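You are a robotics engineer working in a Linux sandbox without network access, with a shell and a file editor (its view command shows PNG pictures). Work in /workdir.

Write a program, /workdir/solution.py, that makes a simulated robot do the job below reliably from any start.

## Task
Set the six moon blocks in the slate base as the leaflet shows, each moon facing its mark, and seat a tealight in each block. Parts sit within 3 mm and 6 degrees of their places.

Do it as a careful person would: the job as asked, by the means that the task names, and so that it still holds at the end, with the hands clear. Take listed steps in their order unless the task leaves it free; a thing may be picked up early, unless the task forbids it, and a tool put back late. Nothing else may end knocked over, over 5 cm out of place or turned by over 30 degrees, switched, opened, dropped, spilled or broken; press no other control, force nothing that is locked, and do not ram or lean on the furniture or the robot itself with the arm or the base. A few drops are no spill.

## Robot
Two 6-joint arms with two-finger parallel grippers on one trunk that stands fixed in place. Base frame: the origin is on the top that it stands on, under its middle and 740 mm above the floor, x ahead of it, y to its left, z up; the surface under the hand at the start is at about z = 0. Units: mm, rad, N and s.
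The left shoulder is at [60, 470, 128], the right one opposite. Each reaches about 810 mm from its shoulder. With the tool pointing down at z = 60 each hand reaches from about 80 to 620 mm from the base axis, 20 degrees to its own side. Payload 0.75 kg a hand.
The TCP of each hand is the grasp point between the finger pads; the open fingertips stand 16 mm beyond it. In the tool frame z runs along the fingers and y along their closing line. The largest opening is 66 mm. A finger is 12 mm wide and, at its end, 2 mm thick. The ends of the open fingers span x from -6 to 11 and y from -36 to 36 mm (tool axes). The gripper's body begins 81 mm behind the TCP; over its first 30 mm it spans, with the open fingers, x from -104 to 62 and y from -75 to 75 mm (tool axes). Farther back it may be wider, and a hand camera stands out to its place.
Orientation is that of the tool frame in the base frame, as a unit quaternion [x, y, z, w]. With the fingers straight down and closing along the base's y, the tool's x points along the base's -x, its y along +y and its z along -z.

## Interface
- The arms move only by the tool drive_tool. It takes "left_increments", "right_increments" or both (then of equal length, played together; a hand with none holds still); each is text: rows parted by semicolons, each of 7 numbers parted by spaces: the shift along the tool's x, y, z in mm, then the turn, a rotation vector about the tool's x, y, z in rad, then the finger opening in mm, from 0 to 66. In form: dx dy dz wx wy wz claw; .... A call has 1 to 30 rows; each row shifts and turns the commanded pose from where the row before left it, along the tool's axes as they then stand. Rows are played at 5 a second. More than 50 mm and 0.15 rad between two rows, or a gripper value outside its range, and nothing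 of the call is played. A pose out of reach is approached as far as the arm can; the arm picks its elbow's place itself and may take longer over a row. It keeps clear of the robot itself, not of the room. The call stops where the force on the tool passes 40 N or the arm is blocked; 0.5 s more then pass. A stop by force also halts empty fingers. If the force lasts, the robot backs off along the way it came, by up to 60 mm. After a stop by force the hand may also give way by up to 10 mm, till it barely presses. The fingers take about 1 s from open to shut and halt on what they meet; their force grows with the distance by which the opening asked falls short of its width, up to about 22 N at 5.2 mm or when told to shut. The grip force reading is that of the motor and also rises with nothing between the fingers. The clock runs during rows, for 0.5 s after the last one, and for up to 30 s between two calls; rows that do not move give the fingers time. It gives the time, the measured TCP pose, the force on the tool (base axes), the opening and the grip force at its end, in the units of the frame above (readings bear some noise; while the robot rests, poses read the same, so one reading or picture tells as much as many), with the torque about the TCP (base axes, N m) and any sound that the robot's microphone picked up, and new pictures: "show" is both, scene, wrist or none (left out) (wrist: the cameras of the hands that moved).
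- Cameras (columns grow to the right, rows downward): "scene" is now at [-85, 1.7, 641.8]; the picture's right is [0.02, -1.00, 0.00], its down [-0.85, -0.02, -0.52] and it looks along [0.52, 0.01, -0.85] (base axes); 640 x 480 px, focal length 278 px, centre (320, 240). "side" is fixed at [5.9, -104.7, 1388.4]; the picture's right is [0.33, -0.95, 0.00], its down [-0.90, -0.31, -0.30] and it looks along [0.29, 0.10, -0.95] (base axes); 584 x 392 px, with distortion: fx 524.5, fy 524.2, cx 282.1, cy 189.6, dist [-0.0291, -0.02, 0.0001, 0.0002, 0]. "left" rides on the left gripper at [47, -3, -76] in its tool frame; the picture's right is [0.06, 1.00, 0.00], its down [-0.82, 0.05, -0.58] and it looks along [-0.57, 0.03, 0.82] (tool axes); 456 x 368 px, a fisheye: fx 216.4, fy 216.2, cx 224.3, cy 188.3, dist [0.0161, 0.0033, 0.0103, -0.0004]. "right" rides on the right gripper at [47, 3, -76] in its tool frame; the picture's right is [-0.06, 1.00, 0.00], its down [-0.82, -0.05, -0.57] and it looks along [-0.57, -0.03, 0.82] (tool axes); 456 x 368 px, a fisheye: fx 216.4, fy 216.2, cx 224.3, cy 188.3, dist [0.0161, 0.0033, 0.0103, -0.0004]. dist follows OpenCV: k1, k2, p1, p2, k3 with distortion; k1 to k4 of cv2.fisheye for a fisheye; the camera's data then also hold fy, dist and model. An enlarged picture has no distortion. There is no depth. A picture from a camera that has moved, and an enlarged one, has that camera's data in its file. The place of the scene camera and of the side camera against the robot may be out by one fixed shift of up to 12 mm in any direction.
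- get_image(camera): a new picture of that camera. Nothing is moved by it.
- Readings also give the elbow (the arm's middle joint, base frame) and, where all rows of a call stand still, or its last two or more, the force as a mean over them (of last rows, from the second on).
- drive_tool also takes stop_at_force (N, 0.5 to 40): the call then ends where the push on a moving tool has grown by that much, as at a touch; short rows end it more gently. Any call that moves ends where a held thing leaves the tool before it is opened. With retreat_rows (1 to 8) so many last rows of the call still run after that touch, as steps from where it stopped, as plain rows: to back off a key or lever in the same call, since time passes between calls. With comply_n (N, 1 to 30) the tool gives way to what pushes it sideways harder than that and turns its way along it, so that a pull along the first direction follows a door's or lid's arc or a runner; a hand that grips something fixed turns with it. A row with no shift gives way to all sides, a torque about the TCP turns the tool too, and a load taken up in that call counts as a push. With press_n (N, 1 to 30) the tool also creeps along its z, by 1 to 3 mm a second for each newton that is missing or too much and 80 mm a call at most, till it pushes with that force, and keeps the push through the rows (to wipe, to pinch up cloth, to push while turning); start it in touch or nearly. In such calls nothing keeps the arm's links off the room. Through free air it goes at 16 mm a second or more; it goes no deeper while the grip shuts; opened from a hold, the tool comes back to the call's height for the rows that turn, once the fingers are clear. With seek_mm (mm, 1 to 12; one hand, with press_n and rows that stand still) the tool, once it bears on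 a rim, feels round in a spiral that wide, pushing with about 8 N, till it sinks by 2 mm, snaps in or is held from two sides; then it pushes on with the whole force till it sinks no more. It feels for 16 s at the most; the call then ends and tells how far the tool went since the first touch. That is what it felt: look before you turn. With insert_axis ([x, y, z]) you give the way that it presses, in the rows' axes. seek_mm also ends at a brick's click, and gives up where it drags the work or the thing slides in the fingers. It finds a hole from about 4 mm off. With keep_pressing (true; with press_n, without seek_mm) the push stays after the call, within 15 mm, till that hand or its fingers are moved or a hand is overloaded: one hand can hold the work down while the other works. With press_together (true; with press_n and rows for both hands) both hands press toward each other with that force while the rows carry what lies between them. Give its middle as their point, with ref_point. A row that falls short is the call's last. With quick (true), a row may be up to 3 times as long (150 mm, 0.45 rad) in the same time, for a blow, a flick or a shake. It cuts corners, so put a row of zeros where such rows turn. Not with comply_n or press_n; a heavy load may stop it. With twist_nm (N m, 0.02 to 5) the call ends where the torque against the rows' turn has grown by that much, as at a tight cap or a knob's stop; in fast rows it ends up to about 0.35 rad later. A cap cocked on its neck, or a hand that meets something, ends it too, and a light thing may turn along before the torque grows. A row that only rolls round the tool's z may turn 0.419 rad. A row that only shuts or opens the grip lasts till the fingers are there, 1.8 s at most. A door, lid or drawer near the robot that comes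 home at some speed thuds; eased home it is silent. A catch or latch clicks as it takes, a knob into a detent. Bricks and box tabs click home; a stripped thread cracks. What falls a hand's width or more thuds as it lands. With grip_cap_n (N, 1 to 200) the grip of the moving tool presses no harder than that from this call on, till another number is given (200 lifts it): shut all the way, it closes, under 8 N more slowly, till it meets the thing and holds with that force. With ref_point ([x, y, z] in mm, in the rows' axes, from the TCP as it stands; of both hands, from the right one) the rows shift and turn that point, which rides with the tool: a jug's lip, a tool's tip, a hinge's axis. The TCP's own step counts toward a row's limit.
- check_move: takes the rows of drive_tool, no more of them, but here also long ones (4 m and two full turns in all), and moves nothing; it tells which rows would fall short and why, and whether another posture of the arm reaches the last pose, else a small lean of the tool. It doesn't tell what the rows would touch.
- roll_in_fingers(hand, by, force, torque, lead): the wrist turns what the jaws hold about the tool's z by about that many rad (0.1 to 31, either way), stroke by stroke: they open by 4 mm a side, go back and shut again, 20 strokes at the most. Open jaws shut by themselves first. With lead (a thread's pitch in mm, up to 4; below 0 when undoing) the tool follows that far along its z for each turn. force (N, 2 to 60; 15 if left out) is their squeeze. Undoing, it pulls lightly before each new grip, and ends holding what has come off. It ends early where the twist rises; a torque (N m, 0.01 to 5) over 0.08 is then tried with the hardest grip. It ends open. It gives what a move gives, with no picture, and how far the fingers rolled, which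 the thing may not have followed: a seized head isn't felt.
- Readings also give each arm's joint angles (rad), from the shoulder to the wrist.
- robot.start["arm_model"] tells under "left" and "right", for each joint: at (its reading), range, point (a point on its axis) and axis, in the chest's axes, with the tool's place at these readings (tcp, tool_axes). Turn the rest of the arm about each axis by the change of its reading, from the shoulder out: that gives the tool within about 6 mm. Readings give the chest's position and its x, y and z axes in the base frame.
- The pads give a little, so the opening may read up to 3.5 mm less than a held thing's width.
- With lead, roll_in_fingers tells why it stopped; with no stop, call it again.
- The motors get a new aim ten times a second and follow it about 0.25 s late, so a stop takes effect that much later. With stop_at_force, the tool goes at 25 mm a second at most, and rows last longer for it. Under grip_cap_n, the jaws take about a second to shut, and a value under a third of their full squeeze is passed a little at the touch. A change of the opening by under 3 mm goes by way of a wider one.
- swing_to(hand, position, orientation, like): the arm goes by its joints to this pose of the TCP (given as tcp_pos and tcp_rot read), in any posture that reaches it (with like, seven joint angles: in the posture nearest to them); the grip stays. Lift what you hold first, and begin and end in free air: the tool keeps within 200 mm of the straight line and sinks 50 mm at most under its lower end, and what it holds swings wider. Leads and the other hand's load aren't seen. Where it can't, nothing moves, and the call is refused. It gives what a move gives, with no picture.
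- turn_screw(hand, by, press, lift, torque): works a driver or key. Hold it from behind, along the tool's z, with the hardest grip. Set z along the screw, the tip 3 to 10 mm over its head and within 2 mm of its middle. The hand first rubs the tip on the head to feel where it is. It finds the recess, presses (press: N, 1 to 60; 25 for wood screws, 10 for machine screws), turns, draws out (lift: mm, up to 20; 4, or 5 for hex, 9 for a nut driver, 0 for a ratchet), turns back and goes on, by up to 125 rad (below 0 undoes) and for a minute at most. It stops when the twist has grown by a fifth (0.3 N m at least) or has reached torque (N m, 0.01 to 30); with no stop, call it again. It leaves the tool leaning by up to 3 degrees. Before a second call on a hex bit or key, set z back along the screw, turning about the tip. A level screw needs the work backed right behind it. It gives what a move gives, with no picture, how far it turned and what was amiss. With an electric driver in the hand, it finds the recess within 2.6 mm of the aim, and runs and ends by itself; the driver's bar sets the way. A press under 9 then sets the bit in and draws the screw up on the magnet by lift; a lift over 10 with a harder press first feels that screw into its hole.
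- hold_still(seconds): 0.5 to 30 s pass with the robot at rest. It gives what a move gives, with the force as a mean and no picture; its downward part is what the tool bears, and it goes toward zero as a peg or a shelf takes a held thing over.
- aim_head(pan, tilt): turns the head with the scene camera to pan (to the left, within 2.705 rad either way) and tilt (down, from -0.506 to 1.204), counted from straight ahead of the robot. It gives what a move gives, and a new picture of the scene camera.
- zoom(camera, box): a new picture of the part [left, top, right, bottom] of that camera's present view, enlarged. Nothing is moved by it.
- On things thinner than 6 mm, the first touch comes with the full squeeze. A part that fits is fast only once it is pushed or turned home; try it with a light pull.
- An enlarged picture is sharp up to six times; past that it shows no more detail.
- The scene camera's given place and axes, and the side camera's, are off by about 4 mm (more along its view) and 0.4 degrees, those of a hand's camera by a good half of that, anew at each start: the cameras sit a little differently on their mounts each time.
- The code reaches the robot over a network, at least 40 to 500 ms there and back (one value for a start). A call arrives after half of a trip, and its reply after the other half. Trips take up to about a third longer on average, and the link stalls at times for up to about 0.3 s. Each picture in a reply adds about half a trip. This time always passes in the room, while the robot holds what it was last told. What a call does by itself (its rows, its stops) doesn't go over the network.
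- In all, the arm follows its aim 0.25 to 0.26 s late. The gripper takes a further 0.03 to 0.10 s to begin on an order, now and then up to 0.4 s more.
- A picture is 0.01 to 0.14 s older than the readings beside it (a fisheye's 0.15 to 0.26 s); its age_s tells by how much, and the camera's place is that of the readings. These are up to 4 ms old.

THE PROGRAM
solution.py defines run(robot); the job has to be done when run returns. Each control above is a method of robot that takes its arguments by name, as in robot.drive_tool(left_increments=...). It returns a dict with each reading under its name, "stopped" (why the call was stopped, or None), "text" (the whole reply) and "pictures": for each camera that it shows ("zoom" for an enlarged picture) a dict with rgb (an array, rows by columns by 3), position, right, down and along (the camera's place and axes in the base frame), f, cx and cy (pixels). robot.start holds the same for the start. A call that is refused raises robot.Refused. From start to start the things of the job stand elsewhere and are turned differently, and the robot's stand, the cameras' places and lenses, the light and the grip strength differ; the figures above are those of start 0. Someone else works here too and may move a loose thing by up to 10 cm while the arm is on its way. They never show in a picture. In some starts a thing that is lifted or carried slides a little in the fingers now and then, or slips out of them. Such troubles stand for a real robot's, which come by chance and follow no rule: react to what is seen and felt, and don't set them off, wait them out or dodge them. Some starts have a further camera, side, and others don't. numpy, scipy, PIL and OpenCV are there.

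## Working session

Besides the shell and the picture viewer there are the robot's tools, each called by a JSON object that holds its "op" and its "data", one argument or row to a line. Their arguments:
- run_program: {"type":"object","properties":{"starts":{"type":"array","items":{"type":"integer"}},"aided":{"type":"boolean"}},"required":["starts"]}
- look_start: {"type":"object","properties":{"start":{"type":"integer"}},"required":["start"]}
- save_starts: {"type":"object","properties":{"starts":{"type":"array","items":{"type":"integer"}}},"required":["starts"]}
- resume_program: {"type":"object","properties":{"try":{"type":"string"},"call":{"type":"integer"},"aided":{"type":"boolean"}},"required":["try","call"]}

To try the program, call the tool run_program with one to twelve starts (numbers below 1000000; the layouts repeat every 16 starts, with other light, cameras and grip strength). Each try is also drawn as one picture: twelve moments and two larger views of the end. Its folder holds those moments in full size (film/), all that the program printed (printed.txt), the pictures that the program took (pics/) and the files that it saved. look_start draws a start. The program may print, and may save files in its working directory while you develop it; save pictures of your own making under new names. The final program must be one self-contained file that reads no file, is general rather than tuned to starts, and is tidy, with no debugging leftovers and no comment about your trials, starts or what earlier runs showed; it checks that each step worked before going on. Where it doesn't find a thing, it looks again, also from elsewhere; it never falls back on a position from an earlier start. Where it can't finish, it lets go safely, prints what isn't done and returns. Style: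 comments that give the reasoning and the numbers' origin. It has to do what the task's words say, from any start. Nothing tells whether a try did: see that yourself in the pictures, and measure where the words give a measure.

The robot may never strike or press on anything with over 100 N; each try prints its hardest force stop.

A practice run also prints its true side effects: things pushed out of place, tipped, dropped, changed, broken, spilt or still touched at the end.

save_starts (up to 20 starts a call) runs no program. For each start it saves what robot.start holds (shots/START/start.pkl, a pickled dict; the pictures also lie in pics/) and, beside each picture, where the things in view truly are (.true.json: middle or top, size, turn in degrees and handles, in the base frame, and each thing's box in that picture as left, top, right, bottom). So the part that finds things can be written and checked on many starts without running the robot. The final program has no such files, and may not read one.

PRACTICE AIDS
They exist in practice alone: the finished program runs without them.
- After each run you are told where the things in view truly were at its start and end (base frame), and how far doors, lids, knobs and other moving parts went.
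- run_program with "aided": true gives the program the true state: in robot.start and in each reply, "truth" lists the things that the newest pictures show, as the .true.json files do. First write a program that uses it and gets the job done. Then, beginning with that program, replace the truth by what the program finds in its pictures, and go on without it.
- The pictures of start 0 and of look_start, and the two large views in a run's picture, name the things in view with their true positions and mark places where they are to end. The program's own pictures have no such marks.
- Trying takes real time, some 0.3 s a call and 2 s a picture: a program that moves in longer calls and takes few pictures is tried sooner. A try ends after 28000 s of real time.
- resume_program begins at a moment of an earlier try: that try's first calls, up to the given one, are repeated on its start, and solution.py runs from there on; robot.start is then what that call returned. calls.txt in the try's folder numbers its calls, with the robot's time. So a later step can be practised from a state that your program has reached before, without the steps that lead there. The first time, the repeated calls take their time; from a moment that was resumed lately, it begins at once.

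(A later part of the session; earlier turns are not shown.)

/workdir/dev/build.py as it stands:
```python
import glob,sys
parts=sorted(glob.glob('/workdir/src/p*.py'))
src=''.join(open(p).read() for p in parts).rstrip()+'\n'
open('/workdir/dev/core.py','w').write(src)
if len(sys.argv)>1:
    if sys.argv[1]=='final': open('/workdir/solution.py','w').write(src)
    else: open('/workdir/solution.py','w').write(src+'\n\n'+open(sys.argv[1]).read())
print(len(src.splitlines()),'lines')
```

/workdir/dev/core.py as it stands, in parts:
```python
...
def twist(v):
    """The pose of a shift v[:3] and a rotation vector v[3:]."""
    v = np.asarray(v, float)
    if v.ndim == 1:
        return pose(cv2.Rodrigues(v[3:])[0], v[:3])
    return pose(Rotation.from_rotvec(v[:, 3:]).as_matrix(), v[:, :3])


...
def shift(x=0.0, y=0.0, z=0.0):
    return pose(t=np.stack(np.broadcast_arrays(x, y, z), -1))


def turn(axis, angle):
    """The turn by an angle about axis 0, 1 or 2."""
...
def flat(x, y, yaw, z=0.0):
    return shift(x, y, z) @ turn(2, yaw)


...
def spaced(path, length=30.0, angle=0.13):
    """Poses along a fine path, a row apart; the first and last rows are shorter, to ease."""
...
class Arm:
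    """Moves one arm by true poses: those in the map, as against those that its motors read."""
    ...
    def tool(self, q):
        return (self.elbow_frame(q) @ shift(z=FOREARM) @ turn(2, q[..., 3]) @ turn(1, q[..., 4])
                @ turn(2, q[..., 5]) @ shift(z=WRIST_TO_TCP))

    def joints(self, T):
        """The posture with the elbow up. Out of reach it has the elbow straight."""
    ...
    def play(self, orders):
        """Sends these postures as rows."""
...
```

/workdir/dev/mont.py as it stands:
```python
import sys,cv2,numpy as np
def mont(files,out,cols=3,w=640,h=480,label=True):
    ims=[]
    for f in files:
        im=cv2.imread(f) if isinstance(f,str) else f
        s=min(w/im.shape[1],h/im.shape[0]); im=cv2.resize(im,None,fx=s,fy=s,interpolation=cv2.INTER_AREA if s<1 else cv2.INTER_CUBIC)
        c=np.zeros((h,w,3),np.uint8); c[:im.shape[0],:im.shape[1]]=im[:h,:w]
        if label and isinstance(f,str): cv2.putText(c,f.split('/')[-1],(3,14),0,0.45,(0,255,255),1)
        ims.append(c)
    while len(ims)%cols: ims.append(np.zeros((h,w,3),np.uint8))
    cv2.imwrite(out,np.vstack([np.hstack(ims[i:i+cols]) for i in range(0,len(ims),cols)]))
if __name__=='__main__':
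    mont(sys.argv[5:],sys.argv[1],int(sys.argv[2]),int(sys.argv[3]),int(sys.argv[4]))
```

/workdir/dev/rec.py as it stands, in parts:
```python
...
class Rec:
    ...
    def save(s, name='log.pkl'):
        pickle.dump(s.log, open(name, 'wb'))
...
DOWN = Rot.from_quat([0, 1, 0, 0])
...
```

```bash
cd /workdir; cat > dev/an10.py <<'E'
import sys,pickle; sys.path.insert(0,'/workdir/dev')
from core import *
np.set_printoptions(precision=1,suppress=True,linewidth=200,formatter={'float':lambda v:'%5.1f'%v})
O=pickle.load(open(sys.argv[1]+'/out.pkl','rb'))
class R: start=pickle.load(open('/workdir/shots/0/start.pkl','rb'))
a=Arm(R,'left')
for k,v in O.items():
    if isinstance(k,int):
        print('joint',k); print(' c ',((v[:,k]-v[0,k])*1e3).round().astype(int).tolist())
        for j in range(6): print(' q%d'%j,((v[:,6+j]-v[0,6+j])*1e3).round().astype(int).tolist())
    else:
        print(k)
        for q,m,q2,m2 in v: print('  lead',(q-m)*1e3,'e',(a.tool(m)-a.tool(q))[:3,3],' | lead',(q2-m2)*1e3,'e',(a.tool(m2)-a.tool(q2))[:3,3])
E
python3 dev/an10.py $(ls -d runs/* | tail -1)
```

```text
joint 4
 c  [0, 2, 4, 6, 8, 10, 12, 14, 16, 18, 20, 22, 24, 26, 28, 30, 28, 26, 24, 22, 20, 18, 16, 14, 12, 10, 8, 6, 4, 2, 0, -2, -4, -6, -8, 0]
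 q0 [0, 0, 4, 4, 4, 4, 4, 4, 4, 5, 5, 4, 4, 4, 4, 4, 4, 4, 4, 4, 4, 4, 4, 4, 4, 5, 5, 5, 5, 4, 5, 5, 5, 5, 5, 4]
 q1 [0, 0, 1, 2, 2, 2, 2, 2, 4, 5, 4, 4, 4, 4, 5, 6, 4, 4, 5, 6, 5, 5, 5, 7, 6, 6, 6, 6, 7, 7, 7, 7, 7, 7, 7, 7]
 q2 [0, 1, 2, 1, 4, 4, 5, 6, 5, 3, 4, 4, 4, 4, 3, 2, 3, 3, 2, 1, 3, 3, 2, 0, 2, 2, 1, 2, 1, 1, 0, 1, 1, 1, 1, 2]
 q3 [0, 0, -5, -5, -5, -1, -1, -1, -1, -3, -3, -3, -3, -3, -3, -3, -3, -3, -3, -3, -3, -3, -3, -5, -5, -5, -5, -5, -5, -3, -5, -5, -5, -5, -5, -3]
 q4 [0, -1, 1, 3, 2, 7, 6, 5, 23, 18, 22, 23, 23, 28, 29, 32, 30, 30, 26, 26, 23, 23, 24, 21, 19, 14, 14, 13, 8, 8, 2, 1, 1, 1, -3, -1]
 q5 [0, 0, 15, 15, 17, 10, 10, 10, 10, 11, 11, 10, 10, 10, 10, 10, 10, 10, 10, 10, 10, 10, 10, 10, 10, 11, 11, 9, 11, 12, 13, 13, 11, 11, 11, 10]
joint 3
 c  [0, 2, 4, 6, 8, 10, 12, 14, 16, 18, 20, 22, 24, 26, 28, 30, 28, 26, 24, 22, 20, 18, 16, 14, 12, 10, 8, 6, 4, 2, 0, -2, -4, -6, -8, 0]
 q0 [0, 0, 0, 0, 0, 1, 1, 0, 0, 0, 0, 1, 1, 0, 0, 0, 0, 0, 0, 0, -2, -2, -1, -1, -1, -1, -2, -2, -2, -1, -1, -1, -1, -1, -1, 0]
 q1 [0, 0, 0, 0, 0, 1, 0, 0, 0, 0, 0, 0, 0, 0, 0, 0, 0, 0, 0, 0, 0, 0, 0, 0, 1, 1, -1, -1, -2, -1, 1, 1, 1, 2, 0, 0]
 q2 [0, 0, 1, 2, 3, 1, 3, 2, 2, 2, 2, 2, 2, 2, 3, 3, 2, 2, 2, 2, 2, 3, 3, 3, 2, 2, 4, 3, 5, 3, 1, 1, 2, 2, 5, 5]
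 q3 [0, 2, 2, 2, 2, 3, 12, 12, 16, 16, 16, 17, 17, 21, 23, 23, 23, 23, 23, 23, 23, 23, 17, 17, 17, 17, 12, 12, 12, 5, 5, 5, -2, -2, -2, -2]
 q4 [0, 0, -1, -2, -2, 0, -1, 1, 2, 2, 2, 2, 2, 2, 2, 1, 2, 2, 2, 2, 2, 2, 1, 1, 3, 3, 2, 2, 0, 3, 6, 6, 2, 0, -3, -3]
 q5 [0, 0, 0, 0, 0, 1, -1, -2, -2, -2, -2, -1, -1, -2, -2, -2, -2, -2, -2, -2, -4, -4, -1, -1, -1, -1, 0, 0, 0, 1, 1, 1, 2, 2, 2, 5]
joint 0
 c  [0, 2, 4, 6, 8, 10, 12, 14, 16, 18, 20, 22, 24, 26, 28, 30, 28, 26, 24, 22, 20, 18, 16, 14, 12, 10, 8, 6, 4, 2, 0, -2, -4, -6, -8, 0]
 q0 [0, 2, 2, 5, 5, 8, 10, 13, 13, 13, 16, 20, 21, 23, 25, 26, 26, 25, 26, 25, 23, 20, 19, 19, 15, 13, 13, 9, 7, 3, 2, -1, -2, -6, -5, -6]
 q1 [0, 0, 2, 1, 1, 2, 2, 2, 2, 2, 2, 2, 1, 3, 1, 1, 1, 1, 1, 1, 1, 1, 1, 1, 0, 0, 0, 0, 0, 1, 1, 0, -1, 0, 1, 0]
 q2 [0, -1, -4, -3, -3, -4, -4, -4, -4, -5, -4, -4, -3, -5, -1, -1, -1, -1, -1, -1, -1, -1, -1, -1, 1, 0, 1, -1, 1, -1, -2, -1, 0, -2, -3, -1]
 q3 [0, 2, 2, 2, 2, 2, 4, 4, 4, 4, 4, 4, 4, 4, 4, 4, 4, 4, 0, 2, 2, 4, 4, 4, 4, 4, 5, 5, 5, 5, 2, 4, 4, 4, 2, 5]
 q4 [0, 1, 4, 1, 2, 4, 4, 4, 4, 5, 4, 2, 2, 2, -2, -1, -1, 0, 0, 0, 0, 0, 0, 1, 0, 0, -1, 0, -1, 1, 3, 3, 1, 1, 2, -1]
 q5 [0, -3, -3, -3, -3, -1, -4, -2, -2, -2, -2, -3, -2, -3, -1, -5, -5, -10, -2, -4, -5, -4, -5, -5, -6, -8, -4, -5, -5, -10, -3, -4, -7, -11, -3, -8]
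joint 2
 c  [0, 2, 4, 6, 8, 10, 12, 14, 16, 18, 20, 22, 24, 26, 28, 30, 28, 26, 24, 22, 20, 18, 16, 14, 12, 10, 8, 6, 4, 2, 0, -2, -4, -6, -8, 0]
 q0 [0, 0, 3, 3, 3, 3, 4, 4, 4, 5, 5, 5, 5, 6, 6, 5, 5, 5, 5, 5, 5, 6, 6, 6, 6, 6, 5, 6, 7, 6, 6, 6, 6, 6, 6, 6]
 q1 [0, 0, 2, 1, -1, -1, 0, 0, 0, 2, 2, 2, 1, 1, 2, 1, 1, 1, 3, 3, 2, 2, 2, 2, 2, 2, 1, 2, 2, 2, 3, 2, 2, 2, 1, 1]
 q2 [0, 1, -2, -1, 5, 7, 5, 10, 11, 8, 11, 12, 13, 18, 17, 21, 22, 21, 19, 18, 19, 15, 16, 15, 13, 12, 10, 5, 2, -4, -5, -4, -3, -4, -4, -4]
 q3 [0, 0, 0, 0, 0, -1, -1, -1, -1, -1, -1, -1, -1, -1, -1, -1, -1, -1, -1, -1, -1, -1, -3, -3, -1, -1, -1, -3, -3, -3, -3, -3, -3, -3, -3, -3]
 q4 [0, 0, 6, 6, 0, -1, 1, 0, -1, 4, 5, 4, 3, 2, 4, 3, 5, 7, 11, 11, 9, 10, 9, 9, 7, 8, 7, 9, 10, 12, 13, 11, 6, 6, 4, 3]
 q5 [0, 0, 5, 5, 4, 4, 6, 6, 3, 4, 4, 4, 4, 5, 5, 4, 4, 4, 4, 5, 5, 6, 6, 6, 8, 8, 5, 6, 9, 8, 8, 8, 8, 8, 8, 8]
('A', 0)
  lead [  1.1   1.0   4.3  -1.3   2.6   1.0] e [  1.1  -1.2   1.7]  | lead [  0.4   3.6  10.9  -1.3  -1.7   0.3] e [  2.0  -1.5   4.8]
  lead [  2.3  -8.1   7.2  -4.6  -2.3  -0.2] e [  1.1  -1.0  -1.4]  | lead [  2.3   0.6  11.7  -4.7  -4.5   0.0] e [  1.6  -1.4   3.7]
  lead [ -2.2 -10.7  10.6   3.2  -4.2  -6.3] e [  1.8  -1.0  -1.5]  | lead [ -2.3  -3.9   9.9   3.3  -4.1  -6.6] e [  1.6  -0.8   1.2]
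  lead [  1.5  -5.4  16.0  -0.9  -7.0   2.1] e [  1.8  -2.1   2.4]  | lead [  1.3   2.4  15.2  -0.9  -4.9   1.9] e [  2.0  -2.2   5.5]
  lead [  2.7  -8.6  16.3  -0.2  -6.4   2.7] e [  1.6  -2.8   1.1]  | lead [  2.4  -1.4  18.1  -0.2  -9.3   2.2] e [  1.6  -2.6   4.7]
  lead [  0.2  -5.4  15.4  -2.1  -8.4  -2.3] e [  2.0  -1.2   2.2]  | lead [  0.3  -0.3  21.5  -2.1 -13.6  -2.2] e [  2.4  -1.6   6.2]
  lead [ -1.3  -5.7   6.3  -0.9   0.8  -4.0] e [  1.9  -0.6  -0.6]  | lead [ -0.9  -0.0  14.3  -0.9  -4.8  -5.7] e [  2.5  -1.3   4.2]
('A', 1)
  lead [  2.7   3.6  12.3   2.8  -3.7   5.0] e [  0.6  -2.7   5.2]  | lead [  2.5   1.5  15.1   2.8  -9.5   4.7] e [  0.5  -2.5   5.1]
  lead [  3.9   4.6  10.8  -0.9  -0.7   6.9] e [  1.0  -2.7   5.2]  | lead [  3.6   2.9  17.8  -0.9 -10.0   4.7] e [  1.2  -2.7   6.5]
  lead [  1.2   3.8  14.4   2.8  -6.0   5.1] e [  1.1  -2.3   5.9]  | lead [  1.3   5.4  17.2   2.8  -8.4   3.2] e [  1.4  -2.6   7.4]
  lead [  2.6   3.0  14.1   2.1  -2.9   2.9] e [  1.2  -3.0   5.5]  | lead [  2.4   5.2  12.7   2.1  -3.6   0.6] e [  1.0  -2.7   6.0]
  lead [  2.1   4.2  14.7   1.5  -4.0   4.2] e [  1.4  -2.6   6.2]  | lead [  2.3   5.4  12.3   1.4  -4.9   4.6] e [  0.9  -2.3   6.0]
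  lead [  3.1   6.8  11.9   1.0  -4.9   5.2] e [  0.4  -2.3   6.5]  | lead [  2.5   5.7  15.4   1.0  -7.2   4.8] e [  1.1  -2.5   7.0]
  lead [  2.6   4.4  18.8   3.7  -7.9   6.8] e [  1.2  -3.3   7.5]  | lead [  0.5   5.8  11.8   3.7  -3.3   4.8] e [  1.3  -2.2   6.0]
('B', 0)
  lead [ -0.7  -2.6  18.5  -9.5  -9.0   4.1] e [  2.5   0.0   4.1]  | lead [  0.0  -2.2  16.9 -10.8 -11.0   2.4] e [  1.9   0.2   3.5]
  lead [ -1.3  -7.3  20.4  -7.2 -12.7   4.6] e [  2.3   0.1   1.9]  | lead [ -1.1  -4.7  19.8  -8.3  -9.9   5.1] e [  2.7  -0.2   3.3]
  lead [  1.0  -1.9  19.0  -3.9  -9.5   1.7] e [  1.0  -1.3   5.0]  | lead [  1.4   0.5  19.3  -4.9  -9.4   3.6] e [  1.1  -1.5   6.5]
  lead [ -0.6 -10.1  20.0  -1.1 -10.5  -4.3] e [  1.6  -1.2   0.6]  | lead [ -0.6  -8.7  15.4  -0.2  -8.5  -4.4] e [  1.2  -1.0  -0.1]
  lead [  0.4 -11.7  16.6  -4.7  -8.9   1.5] e [  1.4  -0.9  -1.7]  | lead [ -0.0 -11.2  20.5  -4.1 -14.4   1.2] e [  1.2  -0.8  -0.3]
  lead [ -0.6  -1.0  25.5  -5.8 -14.2   4.6] e [  2.1  -0.7   7.5]  | lead [ -0.5  -0.3  13.0  -7.7  -7.7   5.2] e [  1.8   0.2   3.6]
  lead [ -0.3  -8.0  22.3  -7.9 -15.9   3.7] e [  1.7  -0.1   1.9]  | lead [ -0.6  -4.9  21.6  -7.7 -13.6   1.0] e [  2.1  -0.3   3.7]
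('B', 1)
  lead [  2.6  -8.3  25.4  -6.2 -15.6   4.6] e [  0.6  -1.8   3.0]  | lead [  1.2  -5.8  30.4  -6.9 -18.6   3.7] e [  1.6  -1.7   6.1]
  lead [  1.8  -4.9  14.1  -4.8  -7.6  -2.8] e [  0.5  -1.1   1.5]  | lead [ -0.2  -5.2  22.5  -3.6 -13.4  -2.7] e [  1.6  -1.1   4.1]
  lead [ -1.4 -13.3  18.7  -2.6 -11.4  -3.3] e [  1.9  -0.5  -1.9]  | lead [ -1.8 -12.0  32.3  -2.0 -22.5  -1.0] e [  2.2  -1.1   3.2]
  lead [  3.2  -7.9  42.6 -11.4 -25.7   9.9] e [  1.5  -2.3   8.6]  | lead [  0.5  -6.2  31.9 -10.2 -20.0   4.3] e [  2.3  -1.0   6.1]
  lead [  3.0  -8.6  23.9 -12.3 -12.6   4.2] e [  1.4  -1.4   2.1]  | lead [  1.8  -6.9  20.7 -10.9 -12.8   1.7] e [  1.4  -0.8   2.0]
  lead [  3.1  -6.2  23.6  -9.9 -16.9   6.0] e [  0.3  -1.2   3.3]  | lead [  1.6  -5.1  30.4  -9.5 -19.7   7.0] e [  1.5  -1.5   6.3]
  lead [  0.7  -3.1  31.4  -8.1 -22.4   8.5] e [  1.4  -0.7   7.8]  | lead [  0.1  -2.7  25.7  -4.9 -14.5   0.7] e [  1.9  -1.3   6.6]
```

```bash
cd /workdir; cat > dev/x_fric.py <<'E'
import sys, time; sys.path.insert(0,'/workdir/dev')
from rec import Rec, compare
import notes, pickle; notes.G=globals(); note=notes.note
def run(robot):
    rb=Rec(robot); out={}
    a=Arm(rb,'left'); b=Arm(rb,'right')
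    def goto(a,T,still=3,**k):
        q=a.joints(spaced(np.array([a.tool(a.order),T]),**k)); a.play(np.vstack([q]+[q[-1]]*still))
    goto(b,shift(270,-470,300)@DOWN)
    A=flat(400,200,-np.pi/2,150)@DOWN; B=flat(430,0,np.pi/2,150)@DOWN@turn(1,.5)
    rng=np.random.default_rng(0)
    for name,P in (('A',A),('B',B)):
        goto(a,P)
        for var,prof,prof2,pert in (('same',[.33,.67,1,1,1,1],[.33,.67,1,1,1],0),('even3',[.33,.67,1,1,1,1],[.33,.67,1,1,1],1),('one',[1,1,1,1],[1,1,1,1],1),('even7',list(np.arange(1,8)/7)+[1,1],list(np.arange(1,7)/6)+[1,1],1)):
            rec=[]
            for i in range(7 if pert else 4):
                G=twist(np.r_[rng.normal(0,1,2),0,0,0,0]*pert)@P@twist(np.r_[0,0,0,rng.normal(0,.004,3)]*pert)
                q=a.joints(G); sg=np.where(a.joints(shift(z=-10)@G)-q>-1e-4,1,-1)
                q0=a.joints(shift(z=12)@G)-sg*np.array([12,20,20,25,25,25])/1000
                a.play(np.vstack([np.linspace(a.order,q0,3)[1:],[q0],q0+(q-q0)*np.array(prof)[:,None]]))
                r=[q,a.motors]
                q2=a.joints(shift(z=-13)@G)
                a.play(q+(q2-q)*np.array(prof2)[:,None]); r+=[q2,a.motors]; rec.append(r)
            out[name,var]=np.array(rec)
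    print(rb.check_move(left_increments='0 0 -5 0 0 0 66; 0 0 -5 0 0 0 66'))
    pickle.dump(out,open('out.pkl','wb')); rb.save()
E
python3 dev/build.py dev/x_fric.py
```

```text
1176 lines
```

{"op": "run_program", "data": {
  "starts": [0],
  "aided": true
}}

```text
start 0: the program ran to its end; ended at 225 s after 104 calls; force stops 0; side effects: none; picture: runs/009_start0/film.png
truly, at the start (base frame, mm): slate base middle [427.0, 55.0, 8.0], turned -91.0 degrees; thin crescent moon block middle [139.0, -78.0, 23.0], turned -108.0 degrees; wide crescent moon block middle [485.0, 343.0, 26.0], turned 5.0 degrees; half moon block middle [375.0, -384.0, 29.0], turned 30.0 degrees; gibbous moon block middle [315.0, 438.0, 32.0], turned 54.0 degrees; nearly full moon block middle [528.0, 71.0, 35.0], turned -15.0 degrees; full moon block middle [511.0, 423.0, 38.0], turned -64.0 degrees; unlit tealight middle [412.0, 302.0, 9.0], turned 89.0 degrees; unlit tealight middle [294.0, 184.0, 9.0], turned -78.0 degrees; unlit tealight middle [524.0, 203.0, 9.0], turned -52.0 degrees; unlit tealight middle [434.0, -190.0, 9.0], turned 124.0 degrees; unlit tealight middle [379.0, -277.0, 9.0], turned -166.0 degrees; unlit tealight middle [309.0, 32.0, 9.0], turned -36.0 degrees; leaflet middle [680.0, 121.0, 133.0], turned -90.0 degrees
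truly, at the end (base frame, mm): slate base middle [427.0, 55.0, 8.0], turned -91.0 degrees; thin crescent moon block middle [139.0, -78.0, 23.0], turned -108.0 degrees; wide crescent moon block middle [485.0, 343.0, 26.0], turned 5.0 degrees; half moon block middle [375.0, -384.0, 29.0], turned 30.0 degrees; gibbous moon block middle [315.0, 438.0, 32.0], turned 54.0 degrees; nearly full moon block middle [528.0, 71.0, 35.0], turned -15.0 degrees; full moon block middle [511.0, 423.0, 38.0], turned -64.0 degrees; unlit tealight middle [412.0, 302.0, 9.0], turned 89.0 degrees; unlit tealight middle [294.0, 184.0, 9.0], turned -78.0 degrees; unlit tealight middle [524.0, 203.0, 9.0], turned -52.0 degrees; unlit tealight middle [434.0, -190.0, 9.0], turned 124.0 degrees; unlit tealight middle [379.0, -277.0, 9.0], turned -166.0 degrees; unlit tealight middle [309.0, 32.0, 9.0], turned -36.0 degrees; leaflet middle [680.0, 121.0, 133.0], turned -90.0 degrees; new pane middle [260.0, -700.0, 12.0], turned -70.0 degrees; cracked pane middle [495.0, -670.0, 12.0], turned -90.0 degrees
{'stopped': None, 'text': 'every row is in reach', 'every row is in reach': '', 'truth': [{'name': 'slate base', 'centre': [427.0, 55.0, 8.0], 'size': [400.0, 90.0, 16.0], 'yaw': -91.0, 'tilt': 0, 'foot_top_z': [0.0, 16.0]}, {'name': 'thin crescent moon block', 'centre': [139.0, -78.0, 23.0], 'size': [52.0, 52.0, 46.0], 'yaw': -108.0, 'tilt': 0, 'foot_top_z': [0.0, 46.0]}, {'name': 'wide crescent moon block', 'centre': [485.0, 343.0, 26.0], 'size': [52.0, 52.0, 52.0], 'yaw': 5.0, 'tilt': 0, 'foot_top_z': [0.0, 52.0]}, {'name': 'half moon block', 'centre': [375.0, -384.0, 29.0], 'size': [52.0, 52.0, 58.0], 'yaw': 30.0, 'tilt': 0, 'foot_top_z': [0.0, 58.0]}, {'name': 'gibbous moon block', 'centre':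 [315.0, 438.0, 32.0], 'size': [52.0, 52.0, 64.0], 'yaw': 54.0, 'tilt': 0, 'foot_top_z': [0.0, 64.0]}, {'name': 'nearly full moon block', 'centre': [528.0, 71.0, 35.0], 'size': [52.0, 52.0, 70.0], 'yaw': -15.0, 'tilt': 0, 'foot_top_z': [0.0, 70.0]}, {'name': 'full moon block', 'centre': [511.0, 423.0, 38.0], 'size': [52.0, 52.0, 76.0], 'yaw': -64.0, 'tilt': 0, 'foot_top_z': [0.0, 76.0]}, {'name': 'unlit tealight', 'centre': [412.0, 302.0, 9.0], 'size': [38.0, 38.0, 18.0], 'yaw': 89.0, 'tilt': 0, 'foot_top_z': [0.0, 18.0]}, {'name': 'unlit tealight', 'centre': [294.0, 184.0, 9.0], 'size': [38.0, 38.0, 18.0], 'yaw': -78.0, 'tilt': 0, 'foot_top_z': [0.0, 18.0]}, {'name': 'unlit tealight', 'centre': [524.0, 203.0, 9.0], 'size': [38.0, 38.0, 18.0], 'yaw': -52.0, 'tilt': 0, 'foot_top_z': [0.0, 18.0]}, {'name': 'unlit tealight', 'centre': [434.0, -190.0, 9.0], 'size': [38.0, 38.0, 18.0], 'yaw': 124.0, 'tilt': 0, 'foot_top_z': [0.0, 18.0]}, {'name': 'unlit tealight', 'centre': [379.0, -277.0, 9.0], 'size': [38.0, 38.0, 18.0], 'yaw': -166.0, 'tilt': 0, 'foot_top_z': [0.0, 18.0]}, {'name': 'unlit tealight', 'centre': [309.0, 32.0, 9.0], 'size': [38.0, 38.0, 18.0], 'yaw': -36.0, 'tilt': 0, 'foot_top_z': [0.0, 18.0]}, {'name': 'leaflet', 'centre': [680.0, 121.0, 133.0], 'size': [420.0, 193.0, 265.0], 'yaw': -90.0, 'tilt': 0, 'foot_top_z': [0.0, 265.0]}, {'name': 'new pane', 'centre': [260.0, -700.0, 12.0], 'size': [128.0, 128.0, 24.0], 'yaw': -70.0, 'tilt': 0, 'foot_top_z': [0.0, 24.0]}, {'name': 'cracked pane', 'centre': [495.0, -670.0, 12.0], 'size': [128.0, 128.0, 24.0], 'yaw': -90.0, 'tilt': 0, 'foot_top_z': [0.0, 24.0]}], 'pictures': {}, '_real': 0.645909309387207}
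```

```bash
cd /workdir; python3 dev/an10.py $(ls -d runs/* | tail -1)
```

```text
('A', 'same')
  lead [  3.9   3.8  12.9   2.0  -7.2   4.7] e [  0.0  -2.7   5.5]  | lead [  3.6   0.1  19.2   2.0 -10.7   4.4] e [  1.0  -3.3   5.7]
  lead [  1.5   5.5   7.4   3.0  -0.3  -0.7] e [  0.5  -2.0   4.6]  | lead [  1.1   7.8   6.1   3.0  -1.3  -1.1] e [  0.3  -1.6   5.2]
  lead [  4.6   8.0   3.8   3.0   0.8  -0.6] e [ -0.9  -2.6   4.6]  | lead [  1.4   7.9   6.3   3.0  -1.6  -5.8] e [  0.2  -1.7   5.3]
  lead [  2.0   8.6   1.3   3.0   0.8  -2.2] e [ -0.7  -1.3   4.1]  | lead [  1.8   6.5   3.4   3.0  -1.2  -0.5] e [ -0.4  -1.4   3.8]
('A', 'even3')
  lead [  1.6   6.4   1.1   4.8   0.9   2.5] e [ -0.8  -1.5   3.1]  | lead [  0.3   9.1   1.1   4.8   4.1   3.1] e [  0.1  -1.5   4.3]
  lead [  3.5   6.3   8.9   3.9  -5.7   1.0] e [ -0.7  -2.4   5.4]  | lead [  2.6   4.5  11.0   3.9  -3.9  -1.9] e [  0.4  -2.8   5.2]
  lead [  2.9  11.7  -2.7   4.1   5.4   0.2] e [ -1.2  -1.7   4.3]  | lead [  2.9   9.3   2.3   4.1   3.9   2.1] e [ -0.3  -2.4   4.7]
  lead [  3.5   4.5   9.6   4.8   0.1   3.8] e [  0.2  -3.3   4.8]  | lead [  4.4   5.8   7.4   2.8  -1.0   2.6] e [ -0.3  -2.9   4.7]
  lead [  2.7   7.1  -0.2   4.1   4.9   3.7] e [ -0.6  -2.0   3.0]  | lead [  2.4   9.5   3.7   4.1  -0.4   3.4] e [ -0.5  -1.9   5.2]
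  lead [  2.9   5.9   4.9   3.8  -0.6  -2.2] e [ -0.5  -2.2   4.0]  | lead [  2.3   8.6   2.6   3.8   1.0  -2.8] e [ -0.5  -1.9   4.5]
  lead [  1.1  13.4  -6.5   4.1   7.3   1.3] e [ -1.2  -0.7   3.9]  | lead [  2.2  10.3   2.4   2.1   2.5   2.4] e [ -0.1  -1.7   5.2]
('A', 'one')
  lead [  1.8   6.7   4.6   4.5  -1.5   5.9] e [ -0.5  -1.7   4.3]  | lead [  1.7   4.2   4.4   4.4  -1.7   6.0] e [ -0.4  -1.7   3.1]
  lead [  0.3   8.3   2.6   1.0   3.9  -2.6] e [  0.7  -1.0   4.4]  | lead [  0.9   8.0   6.8   1.0  -2.0  -1.8] e [  0.6  -1.2   5.5]
  lead [ -0.0   9.5  -0.7   0.7   3.5   2.2] e [  0.2  -0.3   3.9]  | lead [  0.3   8.3   2.0   0.7   5.0   2.6] e [  1.0  -1.1   4.2]
  lead [ -1.3   5.3   6.8   5.5   0.2  -5.5] e [  0.9  -1.4   4.3]  | lead [ -1.2   6.7   5.7   5.5  -0.2  -5.2] e [  0.7  -1.3   4.6]
  lead [  3.5  10.3  -2.5  -0.2   5.9   6.7] e [ -0.7  -1.3   3.7]  | lead [  3.2   8.6   1.3  -0.2   1.8   4.5] e [ -0.4  -1.4   4.1]
  lead [  3.1   5.1  10.3   2.5  -4.8  -1.8] e [  0.0  -2.4   5.3]  | lead [  0.7   7.2   5.6   2.4  -3.1  -4.1] e [  0.1  -1.1   4.8]
  lead [  0.9   7.7  10.0   3.4  -6.8   1.4] e [  0.1  -1.4   6.3]  | lead [  1.3   6.8  10.0   3.3  -6.0   1.1] e [  0.3  -1.8   5.9]
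('A', 'even7')
  lead [ -0.3   9.1   2.9   7.7   0.5   1.8] e [ -0.4  -1.5   4.8]  | lead [ -0.4   6.3   7.0   3.7  -2.9  -0.3] e [  0.6  -1.2   4.8]
  lead [  1.8  13.1  -4.4   4.2   8.8  -4.6] e [ -0.7  -1.5   4.4]  | lead [  0.2  11.9  -0.7   4.2   6.2  -6.0] e [  0.2  -1.3   5.0]
  lead [  3.0   4.9   7.3   4.0  -4.8  -3.2] e [ -0.7  -2.1   4.3]  | lead [  1.1   3.2   7.1   4.0  -4.9  -5.0] e [ -0.1  -1.5   3.5]
  lead [  1.4   6.3   1.6   1.3   2.1   1.3] e [ -0.0  -1.1   3.2]  | lead [  1.2   7.0   4.8   1.2   2.1  -0.6] e [  0.8  -1.6   4.5]
  lead [  2.0   5.2   0.5   2.8  -0.8  -0.6] e [ -1.0  -1.0   2.4]  | lead [  1.7   4.6   5.4   2.8  -1.2  -0.9] e [  0.1  -1.7   3.6]
  lead [  2.9   8.4  -4.6   0.9  10.1   0.2] e [ -0.3  -1.5   2.3]  | lead [  2.0   8.2   1.5   0.9   4.3  -0.7] e [  0.3  -1.5   4.0]
  lead [  1.7   6.7  -1.5   2.3   6.0   2.7] e [ -0.2  -1.3   2.5]  | lead [  1.9   6.2   1.4   2.2   4.8   3.1] e [  0.2  -1.7   3.1]
('B', 'same')
  lead [  1.9   4.7  -3.8  -9.2   7.7  -3.7] e [  0.8   0.1   1.3]  | lead [  1.5   0.9   9.5 -10.4  -2.6   2.9] e [  1.4  -0.3   3.2]
  lead [  3.4   0.4   3.2  -9.7   0.1   2.5] e [  0.0  -0.5   0.8]  | lead [  3.0   1.2  11.2 -10.0  -3.8   3.0] e [  0.7  -1.0   3.9]
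  lead [  3.6  -0.4  -6.0  -8.9   8.4  -1.8] e [ -0.1  -0.4  -2.5]  | lead [  4.6   1.4   4.2  -9.6   3.6   0.8] e [  0.1  -1.5   2.0]
  lead [  1.7  -1.5  -6.2  -4.0   6.6  -3.6] e [ -0.1  -0.1  -3.0]  | lead [  2.3   2.3 -11.5  -3.0  12.0  -4.7] e [ -0.5  -0.2  -2.3]
('B', 'even3')
  lead [  5.3   7.5 -10.4  -8.4  12.5   0.4] e [ -1.0  -0.9   0.9]  | lead [  2.7  -1.3  11.9  -7.3  -5.7  -0.3] e [  0.4  -1.1   2.8]
  lead [  5.4  -7.0   3.9 -10.0   4.5  -1.4] e [ -0.0  -1.9  -3.1]  | lead [  3.9  -6.8   8.9  -9.1  -0.1  -5.5] e [  0.5  -1.6  -1.4]
  lead [  1.8 -10.6   8.1  -5.1  -0.5  -0.7] e [  0.9  -1.2  -3.7]  | lead [  1.7  -8.6   1.3  -4.2   5.0  -2.7] e [  0.7  -0.9  -4.6]
  lead [  6.1  -0.8   1.4 -10.1   3.5  -0.6] e [ -0.9  -1.6  -0.4]  | lead [  5.4  -2.3   2.1 -12.1   1.8   1.0] e [ -0.5  -1.0  -1.3]
  lead [  5.8  -5.1   4.3 -11.4   1.8   3.0] e [ -0.5  -1.6  -2.1]  | lead [  5.7  -1.6   2.2  -8.2   5.0   1.0] e [ -0.7  -2.0  -0.4]
  lead [  3.0  -5.5  -3.1  -8.7   4.7  -1.6] e [  0.0  -0.2  -4.7]  | lead [  3.2  -2.8   9.7  -8.5  -2.1  -0.6] e [  0.5  -1.2   1.2]
  lead [  3.2   3.4  -3.8  -5.5   6.7  -3.5] e [ -0.3  -0.7   0.7]  | lead [  3.1   3.2   5.7  -6.8   2.2  -0.7] e [  0.5  -1.3   3.7]
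('B', 'one')
  lead [  5.9  -0.5   8.0  -8.7   0.7   2.4] e [ -0.6  -2.3   2.1]  | lead [  4.2  -0.6  12.1  -7.9  -2.6   1.5] e [  0.2  -2.0   3.4]
  lead [  4.0  -6.5  23.9  -7.4  -7.3   3.0] e [  1.1  -2.9   4.0]  | lead [  2.8  -8.6  29.1  -6.7 -13.9   5.2] e [  1.4  -2.7   4.3]
  lead [  3.5 -13.8  17.4  -5.6  -6.1   3.7] e [  0.5  -2.4  -2.6]  | lead [  3.1 -11.0   5.1  -4.6   2.8  -0.2] e [  0.2  -1.7  -4.8]
  lead [  5.1   1.1  17.1  -8.4 -11.2   4.9] e [ -0.9  -1.7   5.7]  | lead [  4.8  -2.2  19.6  -8.4 -10.7   3.2] e [ -0.2  -2.2   4.7]
  lead [  3.1 -12.1  -4.0  -2.9   9.4  -0.6] e [ -0.0  -1.5  -8.3]  | lead [  3.5 -11.1  -2.5  -3.7   9.1   3.3] e [ -0.1  -1.6  -7.2]
  lead [ -0.5  -7.7 -10.8   0.1  11.8  -7.7] e [  0.7   0.1  -7.8]  | lead [  0.2  -5.8  -8.6  -1.3  12.8  -2.4] e [  0.9  -0.2  -5.9]
  lead [  3.4  -3.4 -10.0  -2.9   9.7  -0.7] e [ -1.0  -0.7  -5.3]  | lead [  3.5   0.2  -7.3  -4.1  10.2   1.3] e [ -0.6  -0.9  -2.2]
('B', 'even7')
  lead [  4.9   1.1  10.3  -8.9  -1.1   0.9] e [ -0.1  -1.9   3.8]  | lead [  3.1   3.6   0.4  -7.8   4.2  -1.4] e [  0.1  -0.7   2.0]
  lead [  2.3   1.9   4.4  -5.4  -0.3  -4.6] e [  0.1  -0.7   2.4]  | lead [  1.6  -1.8   7.0  -4.3  -1.5  -5.1] e [  0.5  -0.9   1.1]
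  lead [  2.5  -6.3   2.2  -3.2   4.2  -3.2] e [  0.2  -1.4  -2.9]  | lead [  2.4  -4.2   6.2  -2.1   0.8  -5.4] e [  0.1  -1.6  -0.3]
  lead [  3.7 -13.5  -0.4  -7.5   4.1  -1.9] e [ -0.1  -1.0  -8.4]  | lead [  2.1 -10.2   7.4  -4.6   3.7  -2.7] e [  1.2  -1.7  -3.4]
  lead [  6.3   6.6  -1.9  -8.3  10.0   4.2] e [ -0.8  -2.1   3.3]  | lead [  4.4   4.8   3.5  -8.7   7.9   2.4] e [  0.6  -1.9   4.1]
  lead [  4.3  -6.4   7.9  -9.7   0.2   0.4] e [  0.3  -1.6  -1.5]  | lead [  3.5  -6.5   1.8  -9.3   3.7  -1.1] e [  0.3  -0.9  -3.6]
  lead [  2.7  -3.8  -7.9  -3.5  12.7  -3.9] e [  0.1  -1.0  -4.6]  | lead [  1.7  -3.5   0.1  -2.8   6.9  -2.1] e [  0.6  -1.1  -1.8]
```

```bash
cd /workdir/runs/007_start0; python3 /workdir/dev/mont.py /tmp/a.png 4 456 456 look007.jpg look014.jpg look015.jpg look029.jpg look032.jpg look033.jpg look038.jpg look040.jpg
```

```text
(no output)
```

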